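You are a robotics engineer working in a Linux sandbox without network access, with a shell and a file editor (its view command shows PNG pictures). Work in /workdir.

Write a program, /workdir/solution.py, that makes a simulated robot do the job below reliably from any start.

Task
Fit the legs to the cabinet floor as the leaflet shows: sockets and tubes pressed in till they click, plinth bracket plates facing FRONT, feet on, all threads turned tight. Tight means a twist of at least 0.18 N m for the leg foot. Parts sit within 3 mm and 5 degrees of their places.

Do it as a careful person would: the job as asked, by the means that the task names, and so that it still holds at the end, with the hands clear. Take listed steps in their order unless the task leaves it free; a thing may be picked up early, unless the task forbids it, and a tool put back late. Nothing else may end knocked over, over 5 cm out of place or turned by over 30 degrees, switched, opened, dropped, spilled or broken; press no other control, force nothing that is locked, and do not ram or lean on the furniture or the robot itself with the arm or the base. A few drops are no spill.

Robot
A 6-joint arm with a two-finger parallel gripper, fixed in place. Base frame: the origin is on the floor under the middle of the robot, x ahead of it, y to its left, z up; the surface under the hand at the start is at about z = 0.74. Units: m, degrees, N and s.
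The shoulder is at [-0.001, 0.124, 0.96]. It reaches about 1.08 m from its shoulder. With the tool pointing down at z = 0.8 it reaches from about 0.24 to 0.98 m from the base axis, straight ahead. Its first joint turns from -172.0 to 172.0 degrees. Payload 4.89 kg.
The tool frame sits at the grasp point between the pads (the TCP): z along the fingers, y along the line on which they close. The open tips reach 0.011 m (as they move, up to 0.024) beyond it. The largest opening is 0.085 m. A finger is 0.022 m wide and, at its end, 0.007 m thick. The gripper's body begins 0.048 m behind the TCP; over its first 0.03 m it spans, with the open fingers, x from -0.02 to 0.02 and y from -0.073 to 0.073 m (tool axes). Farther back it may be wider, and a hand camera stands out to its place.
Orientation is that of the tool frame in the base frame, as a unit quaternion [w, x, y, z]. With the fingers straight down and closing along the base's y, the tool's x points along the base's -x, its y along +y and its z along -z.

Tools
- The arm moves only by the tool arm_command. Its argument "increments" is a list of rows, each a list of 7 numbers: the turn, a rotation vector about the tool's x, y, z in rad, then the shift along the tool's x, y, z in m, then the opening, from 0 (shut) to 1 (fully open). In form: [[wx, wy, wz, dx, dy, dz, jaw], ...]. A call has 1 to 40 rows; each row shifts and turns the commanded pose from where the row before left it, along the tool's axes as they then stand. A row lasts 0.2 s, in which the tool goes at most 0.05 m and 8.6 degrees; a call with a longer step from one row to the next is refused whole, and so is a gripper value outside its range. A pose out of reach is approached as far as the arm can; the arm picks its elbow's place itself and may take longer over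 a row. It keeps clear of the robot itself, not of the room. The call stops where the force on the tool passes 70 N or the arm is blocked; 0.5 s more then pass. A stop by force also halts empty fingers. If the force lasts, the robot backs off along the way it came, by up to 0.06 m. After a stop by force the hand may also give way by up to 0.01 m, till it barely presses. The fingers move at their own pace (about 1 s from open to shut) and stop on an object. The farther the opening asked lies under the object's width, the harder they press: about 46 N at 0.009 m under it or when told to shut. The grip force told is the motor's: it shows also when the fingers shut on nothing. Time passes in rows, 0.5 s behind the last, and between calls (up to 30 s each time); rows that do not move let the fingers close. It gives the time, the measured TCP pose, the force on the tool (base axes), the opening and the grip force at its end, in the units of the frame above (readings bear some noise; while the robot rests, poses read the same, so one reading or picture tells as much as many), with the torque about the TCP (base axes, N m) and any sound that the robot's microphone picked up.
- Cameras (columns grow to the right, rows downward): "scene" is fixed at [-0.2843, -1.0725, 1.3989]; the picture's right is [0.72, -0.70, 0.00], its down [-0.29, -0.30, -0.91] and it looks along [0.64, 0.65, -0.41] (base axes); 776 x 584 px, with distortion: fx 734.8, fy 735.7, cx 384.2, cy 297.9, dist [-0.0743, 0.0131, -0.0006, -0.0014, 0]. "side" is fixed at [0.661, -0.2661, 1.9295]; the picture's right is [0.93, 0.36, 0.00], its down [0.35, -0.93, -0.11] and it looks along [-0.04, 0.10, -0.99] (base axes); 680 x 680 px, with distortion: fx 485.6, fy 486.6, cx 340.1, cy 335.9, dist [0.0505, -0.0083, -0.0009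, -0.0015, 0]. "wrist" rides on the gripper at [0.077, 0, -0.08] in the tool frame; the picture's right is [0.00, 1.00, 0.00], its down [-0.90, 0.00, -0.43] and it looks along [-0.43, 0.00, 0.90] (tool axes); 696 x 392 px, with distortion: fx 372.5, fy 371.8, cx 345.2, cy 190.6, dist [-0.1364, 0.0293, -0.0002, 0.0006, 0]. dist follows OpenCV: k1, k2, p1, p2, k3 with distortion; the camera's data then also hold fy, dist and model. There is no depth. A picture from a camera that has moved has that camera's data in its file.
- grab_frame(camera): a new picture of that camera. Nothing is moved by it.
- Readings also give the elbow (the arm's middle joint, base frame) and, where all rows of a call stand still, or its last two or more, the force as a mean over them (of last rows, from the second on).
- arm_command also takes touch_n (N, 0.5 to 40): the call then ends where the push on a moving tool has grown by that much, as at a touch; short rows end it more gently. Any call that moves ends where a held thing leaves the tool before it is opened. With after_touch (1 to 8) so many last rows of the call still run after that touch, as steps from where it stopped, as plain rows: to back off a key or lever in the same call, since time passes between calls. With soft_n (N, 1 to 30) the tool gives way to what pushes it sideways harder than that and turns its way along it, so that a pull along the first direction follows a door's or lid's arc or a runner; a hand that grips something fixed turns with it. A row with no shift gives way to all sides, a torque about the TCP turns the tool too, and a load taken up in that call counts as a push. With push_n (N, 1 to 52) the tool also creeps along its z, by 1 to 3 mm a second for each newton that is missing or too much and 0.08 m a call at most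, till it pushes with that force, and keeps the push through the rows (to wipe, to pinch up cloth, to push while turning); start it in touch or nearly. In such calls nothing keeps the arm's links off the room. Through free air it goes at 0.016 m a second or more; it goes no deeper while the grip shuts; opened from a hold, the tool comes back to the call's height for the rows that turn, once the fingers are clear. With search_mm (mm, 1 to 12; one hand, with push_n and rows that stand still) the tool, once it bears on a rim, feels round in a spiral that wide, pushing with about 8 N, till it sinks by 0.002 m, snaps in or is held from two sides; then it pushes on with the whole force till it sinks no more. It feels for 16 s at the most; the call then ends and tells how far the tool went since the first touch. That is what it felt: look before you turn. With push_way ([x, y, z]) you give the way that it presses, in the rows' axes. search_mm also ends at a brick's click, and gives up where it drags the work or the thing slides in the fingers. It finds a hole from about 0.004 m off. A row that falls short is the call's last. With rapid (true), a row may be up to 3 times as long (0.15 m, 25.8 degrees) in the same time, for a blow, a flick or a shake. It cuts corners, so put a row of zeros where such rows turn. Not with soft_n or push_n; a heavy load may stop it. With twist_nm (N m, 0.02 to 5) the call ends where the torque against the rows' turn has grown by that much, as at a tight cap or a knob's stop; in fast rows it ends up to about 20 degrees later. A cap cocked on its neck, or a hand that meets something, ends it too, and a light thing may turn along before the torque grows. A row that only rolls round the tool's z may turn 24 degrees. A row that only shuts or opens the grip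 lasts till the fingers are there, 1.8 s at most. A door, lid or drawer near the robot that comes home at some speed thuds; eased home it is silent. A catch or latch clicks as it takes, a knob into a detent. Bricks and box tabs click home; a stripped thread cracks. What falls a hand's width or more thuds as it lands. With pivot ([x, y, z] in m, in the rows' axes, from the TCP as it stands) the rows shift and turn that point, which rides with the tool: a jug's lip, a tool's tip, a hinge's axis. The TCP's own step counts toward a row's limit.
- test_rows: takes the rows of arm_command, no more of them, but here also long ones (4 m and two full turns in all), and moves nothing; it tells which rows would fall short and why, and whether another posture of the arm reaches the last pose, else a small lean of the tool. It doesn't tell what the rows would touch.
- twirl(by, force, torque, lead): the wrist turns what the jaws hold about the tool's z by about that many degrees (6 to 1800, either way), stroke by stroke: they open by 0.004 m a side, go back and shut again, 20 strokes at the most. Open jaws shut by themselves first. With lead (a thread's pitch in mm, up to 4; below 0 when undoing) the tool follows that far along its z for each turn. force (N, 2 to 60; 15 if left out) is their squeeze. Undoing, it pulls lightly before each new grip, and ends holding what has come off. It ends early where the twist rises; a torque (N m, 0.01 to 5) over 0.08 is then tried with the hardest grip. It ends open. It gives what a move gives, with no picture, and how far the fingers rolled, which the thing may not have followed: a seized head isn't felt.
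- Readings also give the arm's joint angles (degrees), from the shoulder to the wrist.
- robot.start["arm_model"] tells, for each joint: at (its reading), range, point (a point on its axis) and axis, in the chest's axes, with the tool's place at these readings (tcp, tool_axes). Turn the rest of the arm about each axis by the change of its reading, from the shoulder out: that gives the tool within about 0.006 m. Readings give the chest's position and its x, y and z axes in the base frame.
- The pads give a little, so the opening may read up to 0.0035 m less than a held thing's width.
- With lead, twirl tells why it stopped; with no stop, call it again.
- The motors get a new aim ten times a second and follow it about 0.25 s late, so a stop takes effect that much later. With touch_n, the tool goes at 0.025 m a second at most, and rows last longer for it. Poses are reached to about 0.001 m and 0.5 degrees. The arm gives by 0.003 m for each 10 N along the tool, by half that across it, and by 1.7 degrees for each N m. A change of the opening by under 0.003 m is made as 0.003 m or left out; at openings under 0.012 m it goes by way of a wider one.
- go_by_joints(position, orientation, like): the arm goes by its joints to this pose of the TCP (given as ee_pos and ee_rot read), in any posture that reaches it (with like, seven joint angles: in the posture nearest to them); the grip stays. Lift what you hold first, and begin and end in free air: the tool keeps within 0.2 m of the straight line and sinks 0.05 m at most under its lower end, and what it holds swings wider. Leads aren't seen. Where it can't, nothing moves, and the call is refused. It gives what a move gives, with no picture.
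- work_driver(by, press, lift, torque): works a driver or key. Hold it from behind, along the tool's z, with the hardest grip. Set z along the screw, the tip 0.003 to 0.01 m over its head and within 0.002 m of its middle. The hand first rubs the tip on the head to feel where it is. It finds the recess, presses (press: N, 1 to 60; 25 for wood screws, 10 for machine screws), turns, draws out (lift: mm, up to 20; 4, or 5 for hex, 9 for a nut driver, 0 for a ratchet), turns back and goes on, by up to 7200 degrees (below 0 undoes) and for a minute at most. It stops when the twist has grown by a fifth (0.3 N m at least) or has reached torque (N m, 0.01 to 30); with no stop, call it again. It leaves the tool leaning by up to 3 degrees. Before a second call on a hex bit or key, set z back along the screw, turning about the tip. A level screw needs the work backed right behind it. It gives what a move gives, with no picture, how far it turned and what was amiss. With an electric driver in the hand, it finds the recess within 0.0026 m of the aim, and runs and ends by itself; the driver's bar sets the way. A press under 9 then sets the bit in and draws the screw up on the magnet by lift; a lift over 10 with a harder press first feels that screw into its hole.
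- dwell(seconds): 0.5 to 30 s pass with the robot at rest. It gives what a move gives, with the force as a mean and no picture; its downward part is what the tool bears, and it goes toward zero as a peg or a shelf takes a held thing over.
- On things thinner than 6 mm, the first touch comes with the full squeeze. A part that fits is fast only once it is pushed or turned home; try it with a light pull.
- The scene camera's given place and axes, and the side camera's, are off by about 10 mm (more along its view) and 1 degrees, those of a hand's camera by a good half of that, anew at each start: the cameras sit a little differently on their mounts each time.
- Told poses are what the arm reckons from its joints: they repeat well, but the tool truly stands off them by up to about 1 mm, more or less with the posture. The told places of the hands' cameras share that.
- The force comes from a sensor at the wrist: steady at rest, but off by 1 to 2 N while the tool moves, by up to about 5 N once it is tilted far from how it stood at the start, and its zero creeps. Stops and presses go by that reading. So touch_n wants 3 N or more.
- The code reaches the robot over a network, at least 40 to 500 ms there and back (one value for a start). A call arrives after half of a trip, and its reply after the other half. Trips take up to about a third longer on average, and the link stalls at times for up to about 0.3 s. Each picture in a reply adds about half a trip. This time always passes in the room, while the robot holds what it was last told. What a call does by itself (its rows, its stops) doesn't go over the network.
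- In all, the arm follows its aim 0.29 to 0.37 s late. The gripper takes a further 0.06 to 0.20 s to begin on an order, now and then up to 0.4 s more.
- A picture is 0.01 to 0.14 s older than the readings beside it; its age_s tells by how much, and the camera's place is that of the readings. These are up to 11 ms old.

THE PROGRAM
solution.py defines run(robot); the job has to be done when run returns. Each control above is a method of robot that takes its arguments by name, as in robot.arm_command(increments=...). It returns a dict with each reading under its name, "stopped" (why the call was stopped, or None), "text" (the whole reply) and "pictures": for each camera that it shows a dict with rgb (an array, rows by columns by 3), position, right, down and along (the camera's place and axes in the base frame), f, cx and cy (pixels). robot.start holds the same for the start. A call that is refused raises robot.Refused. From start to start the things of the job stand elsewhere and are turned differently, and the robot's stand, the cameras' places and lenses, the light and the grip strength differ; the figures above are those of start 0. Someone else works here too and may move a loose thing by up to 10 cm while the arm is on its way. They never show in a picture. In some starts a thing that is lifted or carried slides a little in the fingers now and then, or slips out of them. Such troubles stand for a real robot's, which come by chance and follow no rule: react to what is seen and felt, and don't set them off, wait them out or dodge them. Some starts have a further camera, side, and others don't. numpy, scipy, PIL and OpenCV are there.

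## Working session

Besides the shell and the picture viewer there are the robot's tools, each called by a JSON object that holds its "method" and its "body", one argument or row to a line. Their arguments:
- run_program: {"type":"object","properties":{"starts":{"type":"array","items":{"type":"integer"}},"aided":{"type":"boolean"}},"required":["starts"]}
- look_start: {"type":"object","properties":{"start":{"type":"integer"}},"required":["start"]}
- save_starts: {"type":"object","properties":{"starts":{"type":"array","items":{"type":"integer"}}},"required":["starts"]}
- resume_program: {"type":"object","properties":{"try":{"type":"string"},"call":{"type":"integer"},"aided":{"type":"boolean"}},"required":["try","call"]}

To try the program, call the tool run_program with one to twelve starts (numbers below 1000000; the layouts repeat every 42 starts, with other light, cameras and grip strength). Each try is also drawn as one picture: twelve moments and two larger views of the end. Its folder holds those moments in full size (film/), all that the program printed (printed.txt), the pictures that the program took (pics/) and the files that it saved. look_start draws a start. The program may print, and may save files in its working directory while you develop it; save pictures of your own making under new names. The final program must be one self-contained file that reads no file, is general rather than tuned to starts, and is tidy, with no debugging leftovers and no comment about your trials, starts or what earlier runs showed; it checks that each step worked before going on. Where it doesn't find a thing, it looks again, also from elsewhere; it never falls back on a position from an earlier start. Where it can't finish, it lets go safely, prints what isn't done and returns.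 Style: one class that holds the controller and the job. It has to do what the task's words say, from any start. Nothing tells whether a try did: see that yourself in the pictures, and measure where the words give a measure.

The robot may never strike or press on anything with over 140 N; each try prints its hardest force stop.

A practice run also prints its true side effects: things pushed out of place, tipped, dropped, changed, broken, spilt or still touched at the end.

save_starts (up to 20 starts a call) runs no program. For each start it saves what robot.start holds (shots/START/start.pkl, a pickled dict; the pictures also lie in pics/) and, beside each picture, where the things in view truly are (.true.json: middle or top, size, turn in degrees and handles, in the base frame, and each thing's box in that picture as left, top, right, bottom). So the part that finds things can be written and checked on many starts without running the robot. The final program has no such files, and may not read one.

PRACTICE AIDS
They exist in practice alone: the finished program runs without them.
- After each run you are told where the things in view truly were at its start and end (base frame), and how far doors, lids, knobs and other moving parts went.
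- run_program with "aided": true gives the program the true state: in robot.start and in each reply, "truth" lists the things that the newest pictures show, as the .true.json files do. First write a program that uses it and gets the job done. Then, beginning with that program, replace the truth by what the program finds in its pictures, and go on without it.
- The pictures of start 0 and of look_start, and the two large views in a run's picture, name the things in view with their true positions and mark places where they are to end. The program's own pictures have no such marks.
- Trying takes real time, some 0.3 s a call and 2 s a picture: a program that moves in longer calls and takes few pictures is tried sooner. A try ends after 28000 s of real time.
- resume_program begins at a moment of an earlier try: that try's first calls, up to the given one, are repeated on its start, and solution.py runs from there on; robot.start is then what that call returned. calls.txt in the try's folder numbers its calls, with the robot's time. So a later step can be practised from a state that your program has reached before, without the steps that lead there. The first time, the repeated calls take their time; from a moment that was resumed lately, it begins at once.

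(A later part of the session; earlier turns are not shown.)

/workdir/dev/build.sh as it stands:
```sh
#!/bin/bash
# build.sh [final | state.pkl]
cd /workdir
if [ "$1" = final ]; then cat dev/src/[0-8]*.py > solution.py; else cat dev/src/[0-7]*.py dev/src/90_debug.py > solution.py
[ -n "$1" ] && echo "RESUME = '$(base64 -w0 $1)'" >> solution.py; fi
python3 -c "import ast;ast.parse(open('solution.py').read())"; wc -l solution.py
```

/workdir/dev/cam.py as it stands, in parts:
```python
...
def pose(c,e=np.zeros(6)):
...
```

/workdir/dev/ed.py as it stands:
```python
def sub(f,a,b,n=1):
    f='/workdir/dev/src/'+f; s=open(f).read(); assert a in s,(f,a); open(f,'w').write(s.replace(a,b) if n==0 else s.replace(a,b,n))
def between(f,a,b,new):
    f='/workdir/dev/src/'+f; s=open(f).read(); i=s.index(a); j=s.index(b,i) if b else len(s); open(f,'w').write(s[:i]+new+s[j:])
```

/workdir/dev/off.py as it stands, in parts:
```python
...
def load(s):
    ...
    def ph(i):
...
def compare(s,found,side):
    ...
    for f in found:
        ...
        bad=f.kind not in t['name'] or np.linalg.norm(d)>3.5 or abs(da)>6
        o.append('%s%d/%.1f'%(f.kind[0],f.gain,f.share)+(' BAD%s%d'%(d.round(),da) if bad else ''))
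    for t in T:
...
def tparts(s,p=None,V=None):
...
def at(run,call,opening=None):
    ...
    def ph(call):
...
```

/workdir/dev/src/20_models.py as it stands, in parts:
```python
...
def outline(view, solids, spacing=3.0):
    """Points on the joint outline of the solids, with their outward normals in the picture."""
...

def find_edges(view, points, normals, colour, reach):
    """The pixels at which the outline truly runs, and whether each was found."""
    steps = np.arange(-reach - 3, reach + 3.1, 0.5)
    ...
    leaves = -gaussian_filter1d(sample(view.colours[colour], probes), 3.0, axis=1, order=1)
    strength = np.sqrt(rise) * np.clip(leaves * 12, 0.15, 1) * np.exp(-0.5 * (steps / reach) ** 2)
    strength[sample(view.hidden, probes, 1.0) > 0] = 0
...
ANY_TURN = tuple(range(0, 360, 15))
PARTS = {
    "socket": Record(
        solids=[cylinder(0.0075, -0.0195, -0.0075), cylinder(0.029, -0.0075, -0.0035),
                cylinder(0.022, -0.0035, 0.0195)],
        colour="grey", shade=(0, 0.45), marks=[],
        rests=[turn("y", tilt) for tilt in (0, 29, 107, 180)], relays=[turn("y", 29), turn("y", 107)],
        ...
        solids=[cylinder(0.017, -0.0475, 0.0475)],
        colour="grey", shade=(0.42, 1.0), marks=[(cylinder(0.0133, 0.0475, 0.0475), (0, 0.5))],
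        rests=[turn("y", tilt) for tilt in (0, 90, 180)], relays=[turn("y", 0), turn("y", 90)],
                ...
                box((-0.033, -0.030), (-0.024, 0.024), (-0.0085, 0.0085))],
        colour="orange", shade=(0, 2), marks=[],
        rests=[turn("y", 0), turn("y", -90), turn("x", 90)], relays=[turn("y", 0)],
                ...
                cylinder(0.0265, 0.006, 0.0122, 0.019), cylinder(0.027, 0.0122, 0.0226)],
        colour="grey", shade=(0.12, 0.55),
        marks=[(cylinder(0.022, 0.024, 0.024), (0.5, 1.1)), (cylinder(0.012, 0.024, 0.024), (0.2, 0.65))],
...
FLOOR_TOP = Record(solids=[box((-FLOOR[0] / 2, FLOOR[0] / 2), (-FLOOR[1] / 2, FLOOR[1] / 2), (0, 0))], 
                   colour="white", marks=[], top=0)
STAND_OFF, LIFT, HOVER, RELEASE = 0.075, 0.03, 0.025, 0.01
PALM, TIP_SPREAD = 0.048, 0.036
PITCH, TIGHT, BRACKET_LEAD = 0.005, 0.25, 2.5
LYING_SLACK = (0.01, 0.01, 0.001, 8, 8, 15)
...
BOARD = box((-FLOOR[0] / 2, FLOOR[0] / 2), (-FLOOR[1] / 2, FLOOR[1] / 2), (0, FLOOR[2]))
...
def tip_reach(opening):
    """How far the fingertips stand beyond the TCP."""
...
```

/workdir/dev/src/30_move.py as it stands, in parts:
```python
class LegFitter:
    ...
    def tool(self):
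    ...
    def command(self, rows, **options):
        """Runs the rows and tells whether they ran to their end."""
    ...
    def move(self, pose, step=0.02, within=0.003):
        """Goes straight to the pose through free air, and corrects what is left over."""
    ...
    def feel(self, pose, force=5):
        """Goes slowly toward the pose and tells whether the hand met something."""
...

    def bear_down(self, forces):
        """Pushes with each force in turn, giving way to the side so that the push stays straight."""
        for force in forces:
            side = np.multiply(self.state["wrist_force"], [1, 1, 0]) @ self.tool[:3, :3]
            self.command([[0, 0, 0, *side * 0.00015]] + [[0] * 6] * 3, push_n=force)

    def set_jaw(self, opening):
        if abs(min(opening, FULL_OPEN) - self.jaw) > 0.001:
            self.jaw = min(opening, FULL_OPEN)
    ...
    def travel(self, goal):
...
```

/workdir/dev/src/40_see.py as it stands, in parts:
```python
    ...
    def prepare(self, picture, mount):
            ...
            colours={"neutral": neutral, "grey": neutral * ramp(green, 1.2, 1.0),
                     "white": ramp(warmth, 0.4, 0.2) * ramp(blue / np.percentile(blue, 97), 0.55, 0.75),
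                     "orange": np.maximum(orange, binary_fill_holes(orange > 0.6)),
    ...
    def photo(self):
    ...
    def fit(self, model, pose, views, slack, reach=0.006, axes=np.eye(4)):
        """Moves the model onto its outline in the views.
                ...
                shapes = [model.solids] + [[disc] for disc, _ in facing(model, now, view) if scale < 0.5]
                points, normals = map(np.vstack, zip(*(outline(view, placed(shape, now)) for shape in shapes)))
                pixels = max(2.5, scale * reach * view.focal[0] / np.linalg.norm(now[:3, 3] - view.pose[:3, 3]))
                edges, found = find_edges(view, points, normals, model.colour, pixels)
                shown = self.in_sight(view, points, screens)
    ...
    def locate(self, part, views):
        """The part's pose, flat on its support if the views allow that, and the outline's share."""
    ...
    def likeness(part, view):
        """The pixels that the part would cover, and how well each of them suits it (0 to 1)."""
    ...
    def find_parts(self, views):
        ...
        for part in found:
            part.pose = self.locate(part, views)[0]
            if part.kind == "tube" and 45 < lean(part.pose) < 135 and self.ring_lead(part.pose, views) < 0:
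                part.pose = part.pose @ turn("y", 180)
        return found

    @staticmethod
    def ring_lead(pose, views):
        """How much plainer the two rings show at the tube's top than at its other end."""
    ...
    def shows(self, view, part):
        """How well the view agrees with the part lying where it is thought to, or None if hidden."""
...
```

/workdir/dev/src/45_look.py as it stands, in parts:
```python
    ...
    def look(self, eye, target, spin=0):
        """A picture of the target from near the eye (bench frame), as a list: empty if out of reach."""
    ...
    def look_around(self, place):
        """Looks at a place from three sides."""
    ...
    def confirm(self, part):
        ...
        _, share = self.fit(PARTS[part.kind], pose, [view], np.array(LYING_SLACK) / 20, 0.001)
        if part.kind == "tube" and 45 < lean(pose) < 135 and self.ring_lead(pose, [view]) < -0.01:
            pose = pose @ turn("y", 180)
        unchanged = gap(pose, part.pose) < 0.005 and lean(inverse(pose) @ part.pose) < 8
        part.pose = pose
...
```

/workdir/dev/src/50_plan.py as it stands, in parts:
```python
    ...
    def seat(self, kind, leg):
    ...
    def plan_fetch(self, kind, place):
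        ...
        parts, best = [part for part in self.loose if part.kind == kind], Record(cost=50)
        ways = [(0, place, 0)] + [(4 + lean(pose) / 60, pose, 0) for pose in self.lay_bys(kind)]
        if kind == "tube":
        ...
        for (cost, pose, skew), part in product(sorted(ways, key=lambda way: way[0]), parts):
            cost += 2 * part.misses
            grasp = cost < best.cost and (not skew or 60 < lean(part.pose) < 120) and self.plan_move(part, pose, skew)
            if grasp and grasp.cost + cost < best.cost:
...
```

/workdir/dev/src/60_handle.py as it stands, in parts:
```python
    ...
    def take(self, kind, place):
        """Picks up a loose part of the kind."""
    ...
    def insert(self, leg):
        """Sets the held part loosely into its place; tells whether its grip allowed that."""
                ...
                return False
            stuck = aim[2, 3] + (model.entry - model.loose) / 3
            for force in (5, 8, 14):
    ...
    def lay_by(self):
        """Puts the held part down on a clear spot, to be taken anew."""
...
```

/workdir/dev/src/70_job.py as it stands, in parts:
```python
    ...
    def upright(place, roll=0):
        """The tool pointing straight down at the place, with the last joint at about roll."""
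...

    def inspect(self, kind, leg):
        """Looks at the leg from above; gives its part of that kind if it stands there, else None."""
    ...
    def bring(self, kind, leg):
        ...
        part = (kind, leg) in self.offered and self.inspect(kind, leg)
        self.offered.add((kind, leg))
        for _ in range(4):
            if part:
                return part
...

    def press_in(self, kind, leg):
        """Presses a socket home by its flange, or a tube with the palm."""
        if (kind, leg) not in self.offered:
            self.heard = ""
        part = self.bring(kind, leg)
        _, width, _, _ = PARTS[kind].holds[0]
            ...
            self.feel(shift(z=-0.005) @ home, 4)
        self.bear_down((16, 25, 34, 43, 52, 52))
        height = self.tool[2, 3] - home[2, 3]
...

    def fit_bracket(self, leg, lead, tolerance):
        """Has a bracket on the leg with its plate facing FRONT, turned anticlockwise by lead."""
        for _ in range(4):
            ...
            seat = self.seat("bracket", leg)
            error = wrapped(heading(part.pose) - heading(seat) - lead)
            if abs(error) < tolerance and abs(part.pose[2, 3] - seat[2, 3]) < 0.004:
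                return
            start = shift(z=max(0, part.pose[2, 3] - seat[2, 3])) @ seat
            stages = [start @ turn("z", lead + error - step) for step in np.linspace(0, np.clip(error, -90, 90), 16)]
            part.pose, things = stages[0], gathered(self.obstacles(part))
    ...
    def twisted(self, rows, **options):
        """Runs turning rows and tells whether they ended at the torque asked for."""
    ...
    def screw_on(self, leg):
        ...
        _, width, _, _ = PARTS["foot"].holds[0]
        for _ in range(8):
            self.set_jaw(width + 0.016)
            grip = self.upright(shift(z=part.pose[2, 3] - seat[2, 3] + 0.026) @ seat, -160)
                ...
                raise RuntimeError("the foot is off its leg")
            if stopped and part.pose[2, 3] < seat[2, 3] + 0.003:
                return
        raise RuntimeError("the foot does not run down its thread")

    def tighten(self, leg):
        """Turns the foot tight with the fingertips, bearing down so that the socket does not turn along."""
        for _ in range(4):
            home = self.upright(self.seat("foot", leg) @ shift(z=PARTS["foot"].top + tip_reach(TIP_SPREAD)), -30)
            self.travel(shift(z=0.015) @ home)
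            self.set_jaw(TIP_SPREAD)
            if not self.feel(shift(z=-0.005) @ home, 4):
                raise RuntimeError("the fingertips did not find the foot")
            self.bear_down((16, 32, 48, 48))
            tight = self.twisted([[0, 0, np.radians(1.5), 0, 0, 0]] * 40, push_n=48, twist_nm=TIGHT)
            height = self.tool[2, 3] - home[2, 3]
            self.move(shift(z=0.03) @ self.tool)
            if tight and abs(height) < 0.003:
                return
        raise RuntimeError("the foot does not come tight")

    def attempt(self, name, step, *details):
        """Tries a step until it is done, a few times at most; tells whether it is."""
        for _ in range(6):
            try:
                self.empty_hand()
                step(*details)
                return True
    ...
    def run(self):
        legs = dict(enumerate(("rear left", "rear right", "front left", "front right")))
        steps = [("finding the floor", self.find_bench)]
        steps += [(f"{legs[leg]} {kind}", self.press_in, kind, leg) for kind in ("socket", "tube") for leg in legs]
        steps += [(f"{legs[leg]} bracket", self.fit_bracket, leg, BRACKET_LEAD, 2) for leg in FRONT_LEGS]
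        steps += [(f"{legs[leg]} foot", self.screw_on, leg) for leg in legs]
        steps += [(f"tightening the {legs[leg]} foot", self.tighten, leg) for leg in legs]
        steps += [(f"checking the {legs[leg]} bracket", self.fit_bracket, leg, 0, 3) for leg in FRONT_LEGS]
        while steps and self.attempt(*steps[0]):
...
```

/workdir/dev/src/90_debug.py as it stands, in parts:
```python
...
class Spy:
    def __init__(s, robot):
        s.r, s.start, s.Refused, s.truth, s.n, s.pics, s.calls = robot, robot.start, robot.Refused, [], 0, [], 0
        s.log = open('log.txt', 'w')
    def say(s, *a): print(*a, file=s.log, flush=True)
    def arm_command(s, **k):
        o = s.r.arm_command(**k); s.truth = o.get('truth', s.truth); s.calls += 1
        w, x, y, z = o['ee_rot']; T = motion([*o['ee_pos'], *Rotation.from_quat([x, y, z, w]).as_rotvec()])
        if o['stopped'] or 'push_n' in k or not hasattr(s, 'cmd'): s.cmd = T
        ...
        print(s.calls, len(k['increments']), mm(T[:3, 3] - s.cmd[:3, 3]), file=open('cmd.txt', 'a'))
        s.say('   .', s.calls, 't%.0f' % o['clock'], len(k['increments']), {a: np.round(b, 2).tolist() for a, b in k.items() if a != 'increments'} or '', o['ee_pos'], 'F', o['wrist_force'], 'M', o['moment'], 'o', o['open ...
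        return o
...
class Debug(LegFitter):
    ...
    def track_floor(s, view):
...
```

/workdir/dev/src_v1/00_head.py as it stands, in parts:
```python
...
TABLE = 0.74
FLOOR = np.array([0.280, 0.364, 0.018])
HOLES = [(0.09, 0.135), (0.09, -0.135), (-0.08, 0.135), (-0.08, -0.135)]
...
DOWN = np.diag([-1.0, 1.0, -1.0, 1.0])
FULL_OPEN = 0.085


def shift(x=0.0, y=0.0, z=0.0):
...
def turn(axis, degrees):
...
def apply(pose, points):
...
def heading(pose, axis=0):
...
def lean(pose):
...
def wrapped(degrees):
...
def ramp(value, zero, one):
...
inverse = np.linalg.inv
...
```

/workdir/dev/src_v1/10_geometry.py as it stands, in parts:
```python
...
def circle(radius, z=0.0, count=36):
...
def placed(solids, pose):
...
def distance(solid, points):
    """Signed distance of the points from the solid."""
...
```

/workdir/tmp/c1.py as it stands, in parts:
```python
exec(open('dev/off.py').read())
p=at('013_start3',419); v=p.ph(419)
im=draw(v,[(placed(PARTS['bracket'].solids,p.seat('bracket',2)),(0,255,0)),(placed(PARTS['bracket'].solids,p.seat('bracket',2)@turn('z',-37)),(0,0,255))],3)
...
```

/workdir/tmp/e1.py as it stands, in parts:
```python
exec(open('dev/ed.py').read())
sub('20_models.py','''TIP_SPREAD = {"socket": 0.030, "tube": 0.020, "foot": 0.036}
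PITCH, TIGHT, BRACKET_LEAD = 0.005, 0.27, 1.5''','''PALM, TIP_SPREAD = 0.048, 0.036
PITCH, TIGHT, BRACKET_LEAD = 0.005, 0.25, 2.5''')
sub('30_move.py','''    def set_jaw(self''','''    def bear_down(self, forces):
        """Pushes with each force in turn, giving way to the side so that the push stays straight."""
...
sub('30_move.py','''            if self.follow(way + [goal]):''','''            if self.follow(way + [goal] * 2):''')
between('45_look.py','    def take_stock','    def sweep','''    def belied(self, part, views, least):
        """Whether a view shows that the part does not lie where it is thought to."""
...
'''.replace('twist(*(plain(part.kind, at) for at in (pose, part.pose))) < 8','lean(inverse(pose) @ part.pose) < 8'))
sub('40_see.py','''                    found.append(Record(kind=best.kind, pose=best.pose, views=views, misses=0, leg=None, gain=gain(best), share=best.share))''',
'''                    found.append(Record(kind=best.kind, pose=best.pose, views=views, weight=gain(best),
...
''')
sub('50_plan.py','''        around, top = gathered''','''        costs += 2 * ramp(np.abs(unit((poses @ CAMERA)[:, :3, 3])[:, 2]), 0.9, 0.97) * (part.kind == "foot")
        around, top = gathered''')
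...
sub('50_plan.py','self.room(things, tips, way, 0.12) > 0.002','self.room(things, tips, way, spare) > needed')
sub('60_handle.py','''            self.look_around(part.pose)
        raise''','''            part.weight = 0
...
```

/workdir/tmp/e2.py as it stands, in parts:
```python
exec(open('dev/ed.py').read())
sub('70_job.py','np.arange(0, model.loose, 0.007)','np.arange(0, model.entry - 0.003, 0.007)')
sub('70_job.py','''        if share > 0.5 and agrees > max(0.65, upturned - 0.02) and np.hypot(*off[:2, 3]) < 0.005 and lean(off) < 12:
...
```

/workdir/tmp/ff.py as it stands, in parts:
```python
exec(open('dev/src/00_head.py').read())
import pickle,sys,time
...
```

View /workdir/tmp/m.png

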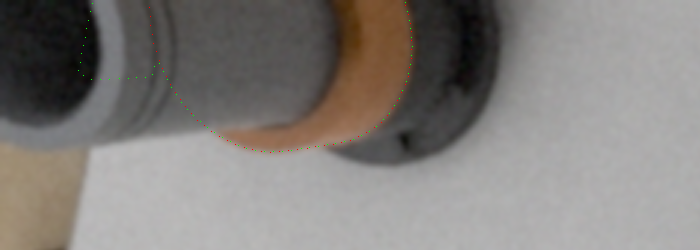

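```bash
cd /workdir && cat > tmp/e3.py <<'E'
exec(open('dev/ed.py').read())
sub('20_models.py','colour="grey", shade=(0, 0.45)','colour="grey", rim="dark", shade=(0, 0.45)')
sub('20_models.py','colour="grey", shade=(0.42, 1.0)','colour="grey", rim="grey", shade=(0.42, 1.0)')
sub('20_models.py','colour="orange", shade','colour="orange", rim="orange", shade')
sub('20_models.py','colour="grey", shade=(0.12, 0.55)','colour="grey", rim="dark", shade=(0.12, 0.55)')
sub('20_models.py',''', 
                   colour="white", marks''',''',
                   rim="white", marks''')
sub('20_models.py','PITCH, TIGHT, BRACKET_LEAD = 0.005, 0.25, 2.5','PITCH, TIGHT, FIRM = 0.005, 0.22, 0.29')
sub('40_see.py','normals, model.colour, pixels','normals, model.rim, pixels')
sub('40_see.py','''                     "white": ramp''','''                     "dark": neutral * ramp(green, 0.8, 0.55),
                     "white": ramp''')
between('30_move.py','    def bear_down','    def set_jaw','''    def bear_down(self, forces):
        """Loads the arm's spring to each force in turn, giving way to the side to keep the push straight."""
        for force in forces:
            step = (np.subtract(self.state["wrist_force"], [0, 0, force]) * GIVE) @ self.tool[:3, :3]
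            count = int(abs(step[2]) / 0.001) + 1
            self.command([[0, 0, 0, *step / count]] * count + [[0] * 6])

''')
sub('00_head.py','FULL_OPEN = 0.085','FULL_OPEN = 0.085\nGIVE = np.array([0.00015, 0.00015, 0.00028])')
between('70_job.py','    def inspect','    def press_in','''    def entered(self, part, leg):
        """Whether the part stands in its place on the leg, home or not."""
        off = inverse(self.seat(part.kind, leg)) @ part.pose
        return np.hypot(*off[:2, 3]) < 0.005 and abs(off[2, 3]) < PARTS[part.kind].entry - 0.003 and lean(off) < 12

    def inspect(self, kind, leg):
        """Looks at the leg; gives its part of that kind if it stands there, else None."""
        model = PARTS[kind]
        part = Record(kind=kind, pose=self.seat(kind, leg) @ shift(z=model.loose), leg=leg)
        self.fitted = [other for other in self.fitted if (other.kind, other.leg) != (kind, leg)] + [part]
        if kind == "bracket":
            target = np.r_[HOLES[leg], FLOOR[2] + model.seat]
            views = [view for spin in (-40, 40)
                     for view in self.look(target + apply(turn("z", spin), (-0.13, 0, 0.2)), target, spin)]
            starts = [shift(z=z) @ turn("z", yaw) for z in (0, 0.02, 0.04, 0.06) for yaw in ANY_TURN]
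        else:
            self.travel(self.upright(part.pose @ shift(z=model.top + 0.06)))
            views = [self.photo()]
            starts = [shift(z=z) for z in np.arange(0, model.entry - 0.003, 0.006)]
        for view in views:
            self.track_floor(view)
        share = 0
        for start in starts:
            if share < 0.9:
                found = self.fit(model, self.seat(kind, leg) @ start, views, (0.002, 0.002, 0.003, 2, 2, 15))
                part.pose, share = max(found, (part.pose, share), key=lambda option: option[1])
        agrees, upturned = (max((self.shows(view, Record(kind=kind, pose=part.pose @ turn("x", tilt))) or 0
                                 for view in views), default=0) for tilt in (0, 180))
        if self.entered(part, leg) and share > 0.5 and agrees > max(0.65, upturned - 0.02):
            return part
        self.fitted.pop()
        self.look_around(part.pose)
        for part in self.loose:
            if part.kind == kind and self.entered(part, leg):
                self.loose, part.leg = [other for other in self.loose if other is not part], leg
                self.fitted.append(part)
                return part
        self.offered.discard((kind, leg))
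        self.unsure = True
        return None

    def bring(self, kind, leg):
        """Sees to it that a part of the kind stands on the leg, and gives it."""
        for _ in range(5):
            part = (kind, leg) in self.offered and self.inspect(kind, leg)
            if part:
                return part
            self.take(kind, self.seat(kind, leg) @ shift(z=PARTS[kind].loose))
            if not self.insert(leg):
                self.lay_by()
        raise RuntimeError(f"the {kind} does not go into its place")

''')
sub('70_job.py','''        if (kind, leg) not in self.offered:
            self.heard = ""
''','')
sub('60_handle.py','''            stuck = aim''','''            self.offered.add((kind, leg))
            self.heard = ""
            stuck = aim''')
sub('70_job.py','self.bear_down((16, 25, 34, 43, 52, 52))','self.bear_down((14, 23, 32, 41, 50, 54))')
sub('70_job.py','def fit_bracket(self, leg, lead, tolerance):','def fit_bracket(self, leg):')
sub('70_job.py','with its plate facing FRONT, turned anticlockwise by lead.','with its plate facing FRONT.')
sub('70_job.py',' - heading(seat) - lead)',' - heading(seat))')
sub('70_job.py','abs(error) < tolerance and abs(part.pose[2, 3] - seat[2, 3]) < 0.004','abs(error) < 3 and part.pose[2, 3] < seat[2, 3] + 0.0025')
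sub('70_job.py','lead + error - step','error - step')
sub('70_job.py',', leg, BRACKET_LEAD, 2)',', leg)'); sub('70_job.py',', leg, 0, 3)',', leg)')
sub('70_job.py','''        for _ in range(8):
            self.set_jaw(width''','''        for _ in range(10):
            self.set_jaw(width''')
sub('70_job.py','seat[2, 3] + 0.003:\n                return\n        raise RuntimeError("the foot does not run','seat[2, 3] + 0.0035:\n                return\n        raise RuntimeError("the foot does not run')
between('70_job.py','    def tighten','    def attempt','''    def tighten(self, leg):
        """Turns the foot tight with the fingertips, bearing down so that the socket does not turn along."""
        for _ in range(4):
            home = self.upright(self.seat("foot", leg) @ shift(z=PARTS["foot"].top + tip_reach(TIP_SPREAD)), -30)
            self.travel(shift(z=0.015) @ home)
            self.set_jaw(TIP_SPREAD)
            idle, torques = self.state["moment"][2], [0, 0, 0]
            if not self.feel(shift(z=-0.005) @ home, 4):
                raise RuntimeError("the fingertips did not find the foot")
            self.bear_down((16, 32, 48, 50))
            while len(torques) < 30 and torques[-1] < FIRM and min(torques[-4:]) < TIGHT:
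                if self.twisted([[0, 0, np.radians(1.5), 0, 0, 0]] * 2 + [[0] * 6] * 3, twist_nm=0.2):
                    break
                torques.append(self.state["moment"][2] - idle)
            height = self.tool[2, 3] - home[2, 3]
            self.bear_down((3,))
            self.move(shift(z=0.03) @ self.tool)
            if torques[-1] > TIGHT and abs(height) < 0.003:
                return
        raise RuntimeError("the foot does not come tight")

''')
sub('50_plan.py','''            cost += 2 * part.misses
''','''            cost += 2 * part.misses + 12 * (distance(board, part.pose[None, :3, 3])[0] > part.pose[2, 3] - TABLE)
''')
sub('50_plan.py','''        ways = [(0, place''','''        board, = placed([BOARD], self.bench)
        ways = [(0, place''')
sub('90_debug.py',"s.truth = o.get('truth', s.truth); s.calls += 1","s.note(o)",0)
sub('90_debug.py',"    def arm_command(s","""    def note(s, o):
        s.truth = o.get('truth', s.truth); s.calls += 1
        for t in s.truth:
            if 'bracket' in t['name'] and abs(t['centre'][2] - .794) < .002:
                c = np.array(t['centre'][:2]); k = next((k for k in s.br if np.hypot(*(c - k)) < .05), tuple(c))
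                if abs(wrapped(t['yaw'] - s.br.get(k, 999))) > 4: s.say('BRACKET', s.calls, t['centre'], s.br.get(k), '->', t['yaw']); s.br[k] = t['yaw']
    def arm_command(s""")
sub('90_debug.py',"s.log = open('log.txt', 'w')","s.log = open('log.txt', 'w'); s.br = {}")
between('90_debug.py',"        w, x, y, z = o['ee_rot']","        s.say('   .'","")
E
python3 tmp/e3.py && dev/build.sh && cat > tmp/c2.py <<'E'
exec(open('dev/off.py').read())
for c,leg in((47,0),(76,1)):
    p=at('013_start2',c); v=p.ph(c)
    for z in (0,.006):
        P,sh=p.fit(PARTS['socket'],p.seat('socket',leg)@shift(z=z),[v],(0.002, 0.002, 0.003, 2, 2, 15)); print(c,z,(inverse(p.seat('socket',leg))@P)[:3,3].round(4),sh)
E
python3 tmp/c2.py; sed -i "s/f.gain,f.share/f.weight,0/" dev/off.py; cat tmp/t2.py
```

```text
1428 solution.py
47 0 [-0.     -0.0002  0.0054] 1.0
47 0.006 [-0.0001 -0.0001  0.0056] 0.9922480620155039
76 0 [0.0004 0.0007 0.0053] 0.9453125
76 0.006 [0.0002 0.0008 0.0055] 0.9375
exec(open('dev/off.py').read())
ims=[]
for s in SETS:
    p,V=load(s); t=time.time(); p.leaflet=p.spot_leaflet(V[:5]+V[7:13])
    for side,vs in(('L',V[10:13]),('R',V[7:10])):
        t=time.time(); F=p.find_parts(vs+V[:1]); print(s,side,'%.0fs'%(time.time()-t),compare(s,F,side),flush=True)
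        if s in(2,10,20): ims.append(draw(vs[0 if side=='L' else 2],[(solids_of([f]),(0,255,0)) for f in F]+[(p.leaflet,(0,0,255))],1.2))
cv2.imwrite('tmp/a.png',np.vstack([np.hstack(ims[i:i+2]) for i in(0,2,4)]))
```

```bash
cd /workdir && cat > tmp/e4.py <<'E'
exec(open('dev/ed.py').read())
sub('70_job.py','''                if self.twisted([[0, 0, np.radians(1.5), 0, 0, 0]] * 2 + [[0] * 6] * 3, twist_nm=0.2):
                    break
                torques.append(self.state["moment"][2] - idle)
''','''                rows = [[0, 0, np.radians(1.5), 0, 0, 0]] * 2 + [[0] * 6] * 3
                stopped = self.twisted(rows, twist_nm=FIRM + 0.1 - torques[-1])
                torques.append(FIRM if stopped else self.state["moment"][2] - idle)
''')
sub('50_plan.py','''        board, = placed([BOARD], self.bench)
''','')
sub('50_plan.py','''            cost += 2 * part.misses + 12 * (distance(board, part.pose[None, :3, 3])[0] > part.pose[2, 3] - TABLE)
''','''            in_the_way = (np.abs(apply(inverse(self.bench), part.pose[:3, 3]))[:2] < FLOOR[:2] / 2).all()
            cost += 2 * part.misses - 10 * in_the_way
''')
E
python3 tmp/e4.py && dev/build.sh && timeout 570 python3 tmp/t2.py | sed 's/\/0.0//g' | cut -c1-200
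```

```text
1428 solution.py
2 L 6s t2582 t2516 s1971 s1893 s1874 s1793 t884 BAD[-1.  2.  1.]179 t693
2 R 5s b1713 b1570 s1356 f1308 s1324 s1334 s1297 f1120 f1057 f992
5 L 7s t2935 t2746 s1983 s1923 s1853 s1727 t1607 BAD[ 1. -0.  0.]179 t1075 BAD[1. 0. 1.]179
5 R 4s b1926 b1673 f1417 s1316 s1323 s1286 s1259 f1111 f1091 f986
8 L 5s t2219 s1747 s1713 s1612 s1582 t1047 BAD[-0.  1.  1.]179 t777 BAD[-1.  0.  1.]179 t702 BAD[1. 1. 1.]179
8 R 5s b1607 b1419 f1344 s1170 s1149 s1143 s1130 f1107 f1096 MISS leg foot0
10 L 6s s1956 s1892 s1887 s1751 t1534 BAD[1. 0. 0.]179 t1049 BAD[0. 1. 0.]179 t962 BAD[-0.  1.  1.]179 t903
10 R 5s b1739 b1628 f1363 f1214 s1192 s1182 s1137 s1119 f1092 f1020
14 L 5s t2452 t2705 s1719 s1620 s1598 s1538 t1036 BAD[1. 0. 0.]179 t1018 BAD[0. 0. 0.]179
14 R 6s b1944 b1827 f1416 s1146 s1145 s1129 s1096 f910 f765 f533
17 L 6s t2342 t2824 s1964 s1840 s1816 s1548 t1146 BAD[2. 0. 0.]179 t873
17 R 4s b1752 b1663 s1195 s1177 s1166 s1132 f1008 f927 f903 f842
20 L 6s t2805 t2450 s1997 s1901 s1861 s1629 t1173 BAD[ 1. -0.  1.]179 t1084 BAD[1. 0. 0.]179
20 R 5s b1719 b1704 s1217 s1205 f1375 s1185 s1179 f1130 f1041 f957
21 L 6s t2754 s2002 s1994 s1907 s1840 t1744 BAD[1. 1. 0.]179 t888 BAD[0. 1. 0.]179 t679
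21 R 5s b1759 b1414 f1359 s1231 s1253 s1191 s1184 f1158 f1135 f1106
22 L 5s t2828 t2290 t2564 s1861 s1748 s1673 s1432 t692 BAD[-0.  0.  1.]179
22 R 4s b1862 f1192 s1121 s1110 s1074 s1074 f1050 f979 f858 MISS plinth bracket0
23 L 6s t2931 t2765 t2540 t2740 s1694 s1647 s1616 s1536
23 R 4s b1787 b1390 f1227 s1126 s1113 s1089 s1061 f579 f1066 f318
26 L 5s t2547 t2642 s1793 s1700 s1603 s1518 t919 BAD[ 0. -0.  1.]179 t642 f321
26 R 4s b1831 b1862 f1146 s1082 s1048 s1025 f1009 s1023 f806 f661
29 L 5s t2747 s1644 s1540 s1519 s1324 t1112 BAD[-2.  1.  1.]179 t807 BAD[-2. -0.  1.]179 t662
29 R 5s b1467 b1453 s1159 BAD[-3. -0.  0.]0 s1168 s1146 s1105 BAD[-4. -0.  0.]0 f966 f949 f929 f842
```

```bash
cd /workdir && grep -h '^stock' runs/013_start[013]/log.txt | grep -o ' t[0-9]*(' | sort | uniq -c; cat > tmp/c2.py <<'E'
exec(open('dev/off.py').read())
import re
for run in('013_start0','013_start3'):
  cs=[int(f.split('/')[-1][1:5]) for f in sorted(glob.glob(f'runs/{run}/d*_inspect.jpg'))]
  n=0
  for c in cs:
    p=at(run,c)
    if 'tube' not in p.name: continue
    leg=("rear left", "rear right", "front left", "front right").index(p.name[:-5]); v=p.ph(c)
    m=Record(**{**vars(PARTS['tube']),'marks':[]})
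    P,sh=p.fit(m,p.seat('tube',leg),[v],(0.002, 0.002, 0.003, 2, 2, 15))
    print(c,'%.2f'%sh,[ '%.2f'%np.median(sample(v.shade,project(v,apply(P,circle(r*.001,.0475))))) for r in np.arange(9,17.1,.5)])
    n+=1
    if n==2: break
E
python3 tmp/c2.py | tr -d "',"
```

```text
     17  t0(
     13  t179(
      2  t89(
209 0.96 [0.23 0.25 0.27 0.30 0.32 0.34 0.37 0.40 0.50 0.66 0.78 0.85 0.85 0.85 0.84 0.85 0.97]
236 0.99 [0.17 0.20 0.23 0.26 0.28 0.29 0.32 0.35 0.40 0.57 0.70 0.76 0.76 0.75 0.75 0.76 0.77]
194 0.92 [0.23 0.25 0.28 0.30 0.32 0.36 0.41 0.45 0.54 0.68 0.77 0.82 0.82 0.82 0.82 0.85 0.97]
221 0.98 [0.19 0.20 0.22 0.23 0.26 0.30 0.32 0.35 0.43 0.54 0.65 0.70 0.72 0.72 0.72 0.74 0.81]
```

```bash
cd /workdir && cat > tmp/c2.py <<'E'
exec(open('dev/off.py').read())
ims=[]
for s in (8,10,29):
    p,V=load(s); vs=V[10:13]+V[:1]
    for t in tparts(s):
        if t.kind=='tube' and t.t['tilt']<5:
            o=[]
            for a in (0,180):
                P,sh=p.fit(PARTS['tube'],t.pose@turn('x',a),vs,LYING_SLACK); q=Record(kind='tube',pose=P)
                o.append('%d sh %.2f like %s'%(lean(P),sh,[ '%.2f'%np.append(p.likeness(q,v)[1],0).mean() for v in vs]))
            print(s,*o)
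E
python3 tmp/c2.py | tr -d "',"
```

```text
8 0 sh 0.70 like [0.81 0.79 0.82 0.82] 179 sh 0.94 like [0.72 0.60 0.75 0.78]
8 0 sh 0.73 like [0.88 0.83 0.85 0.78] 178 sh 0.90 like [0.74 0.78 0.82 0.78]
8 0 sh 0.75 like [0.86 0.79 0.84 0.88] 179 sh 0.97 like [0.75 0.70 0.81 0.83]
10 0 sh 0.76 like [0.88 0.85 0.85 0.88] 179 sh 0.97 like [0.72 0.76 0.74 0.82]
10 0 sh 0.74 like [0.87 0.81 0.84 0.85] 178 sh 0.94 like [0.79 0.72 0.75 0.81]
10 0 sh 0.75 like [0.86 0.85 0.84 0.88] 179 sh 0.93 like [0.74 0.76 0.74 0.84]
10 1 sh 0.81 like [0.86 0.84 0.85 0.78] 178 sh 1.00 like [0.81 0.82 0.82 0.77]
29 0 sh 0.71 like [0.80 0.78 0.80 0.84] 179 sh 0.84 like [0.68 0.67 0.71 0.79]
29 0 sh 0.69 like [0.83 0.82 0.82 0.82] 178 sh 0.90 like [0.75 0.62 0.75 0.80]
29 0 sh 0.75 like [0.83 0.80 0.83 0.94] 179 sh 0.96 like [0.75 0.70 0.82 0.84]
```

```bash
cd /workdir && cat > tmp/e5.py <<'E'
exec(open('dev/ed.py').read())
sub('20_models.py','def find_edges(view, points, normals, colour, reach):\n    """The pixels at which the outline truly runs, and whether each was found."""',
 'def find_edges(view, points, normals, colour, outer, reach):\n    """The pixels at which edges truly run, and whether each was found. Outer ones end the colour."""')
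sub('20_models.py','''    strength = np.sqrt(rise) * np.clip(leaves * 12, 0.15, 1)''','''    leaves[outer:] = 0.05
    strength = np.sqrt(rise) * np.clip(leaves * 12, 0.15, 1)''')
sub('40_see.py','''                points, normals = map(np.vstack, zip(*(outline(view, placed(shape, now)) for shape in shapes)))
''','''                lines = [outline(view, placed(shape, now)) for shape in shapes]
                points, normals = map(np.vstack, zip(*lines))
''')
sub('40_see.py','model.rim, pixels)','model.rim, len(lines[0][0]), pixels)')
E
python3 tmp/e5.py; python3 tmp/c2.py | tr -d "',"
```

```text
8 0 sh 0.87 like [0.81 0.78 0.83 0.82] 179 sh 0.94 like [0.72 0.60 0.75 0.78]
8 0 sh 0.83 like [0.89 0.84 0.85 0.79] 178 sh 0.90 like [0.74 0.78 0.82 0.78]
8 0 sh 0.89 like [0.86 0.79 0.84 0.88] 179 sh 0.97 like [0.75 0.70 0.81 0.83]
10 0 sh 0.92 like [0.88 0.84 0.84 0.88] 179 sh 0.97 like [0.72 0.76 0.74 0.82]
10 0 sh 0.87 like [0.87 0.81 0.84 0.84] 178 sh 0.94 like [0.79 0.72 0.75 0.81]
10 0 sh 0.86 like [0.85 0.85 0.84 0.88] 179 sh 0.93 like [0.74 0.76 0.74 0.84]
10 0 sh 0.89 like [0.86 0.84 0.85 0.78] 178 sh 1.00 like [0.81 0.82 0.82 0.77]
29 0 sh 0.85 like [0.81 0.78 0.79 0.84] 179 sh 0.84 like [0.68 0.67 0.71 0.79]
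29 1 sh 0.82 like [0.82 0.82 0.82 0.82] 178 sh 0.90 like [0.75 0.62 0.75 0.80]
29 0 sh 0.86 like [0.83 0.80 0.83 0.94] 179 sh 0.96 like [0.75 0.70 0.82 0.84]
```

```bash
cd /workdir && cat > tmp/e6.py <<'E'
exec(open('dev/ed.py').read())
sub('40_see.py','''            part.pose = self.locate(part, views)[0]
            if part.kind == "tube" and 45 < lean(part.pose) < 135 and self.ring_lead(part.pose, views) < 0:
                part.pose = part.pose @ turn("y", 180)
        return found
''','''            part.pose = self.right_way_round(part.kind, self.locate(part, views)[0], views)
        return found

    def right_way_round(self, kind, pose, views, doubt=0.0):
        """The pose, reversed if the views show a tube's open, ringed end on the other side."""
        reverse, lead = pose @ turn("y", 180), 0.0
        if kind == "tube" and 45 < lean(pose) < 135:
            lead = self.ring_lead(pose, views)
        elif kind == "tube":
            for view, (sign, way) in product(views, ((1, pose), (-1, reverse))):
                lead += sign * np.append(self.likeness(Record(kind=kind, pose=way), view)[1], 0).mean()
        return reverse if lead < -doubt else pose
''')
sub('45_look.py','''        if part.kind == "tube" and 45 < lean(pose) < 135 and self.ring_lead(pose, [view]) < -0.01:
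            pose = pose @ turn("y", 180)
''','''        pose = self.right_way_round(part.kind, pose, [view], 0.01)
''')
sub('70_job.py','''        agrees, upturned = (max((self.shows(view, Record(kind=kind, pose=part.pose @ turn("x", tilt))) or 0
                                 for view in views), default=0) for tilt in (0, 180))
        if self.entered(part, leg) and share > 0.5 and agrees > max(0.65, upturned - 0.02):
''','''        part.pose = self.right_way_round(kind, part.pose, views)
        if self.entered(part, leg) and share > 0.5 and any((self.shows(view, part) or 0) > 0.65 for view in views):
''')
E
python3 tmp/e6.py; timeout 570 python3 tmp/t2.py | sed 's/\/0.0//g' | grep 'BAD\|MISS' | cut -c1-200; dev/build.sh
```

```text
8 R 5s f1668 b1607 f1489 b1419 s1170 f1404 s1149 s1143 s1130 MISS leg foot0
22 R 4s b1862 f1589 f1543 s1121 s1110 s1074 s1074 f1436 f1080 MISS plinth bracket0
29 R 5s b1467 b1453 s1159 BAD[-3. -0.  0.]0 s1168 s1146 f1122 s1105 BAD[-4. -0.  0.]0 f1071 f1078 f996
1436 solution.py
```

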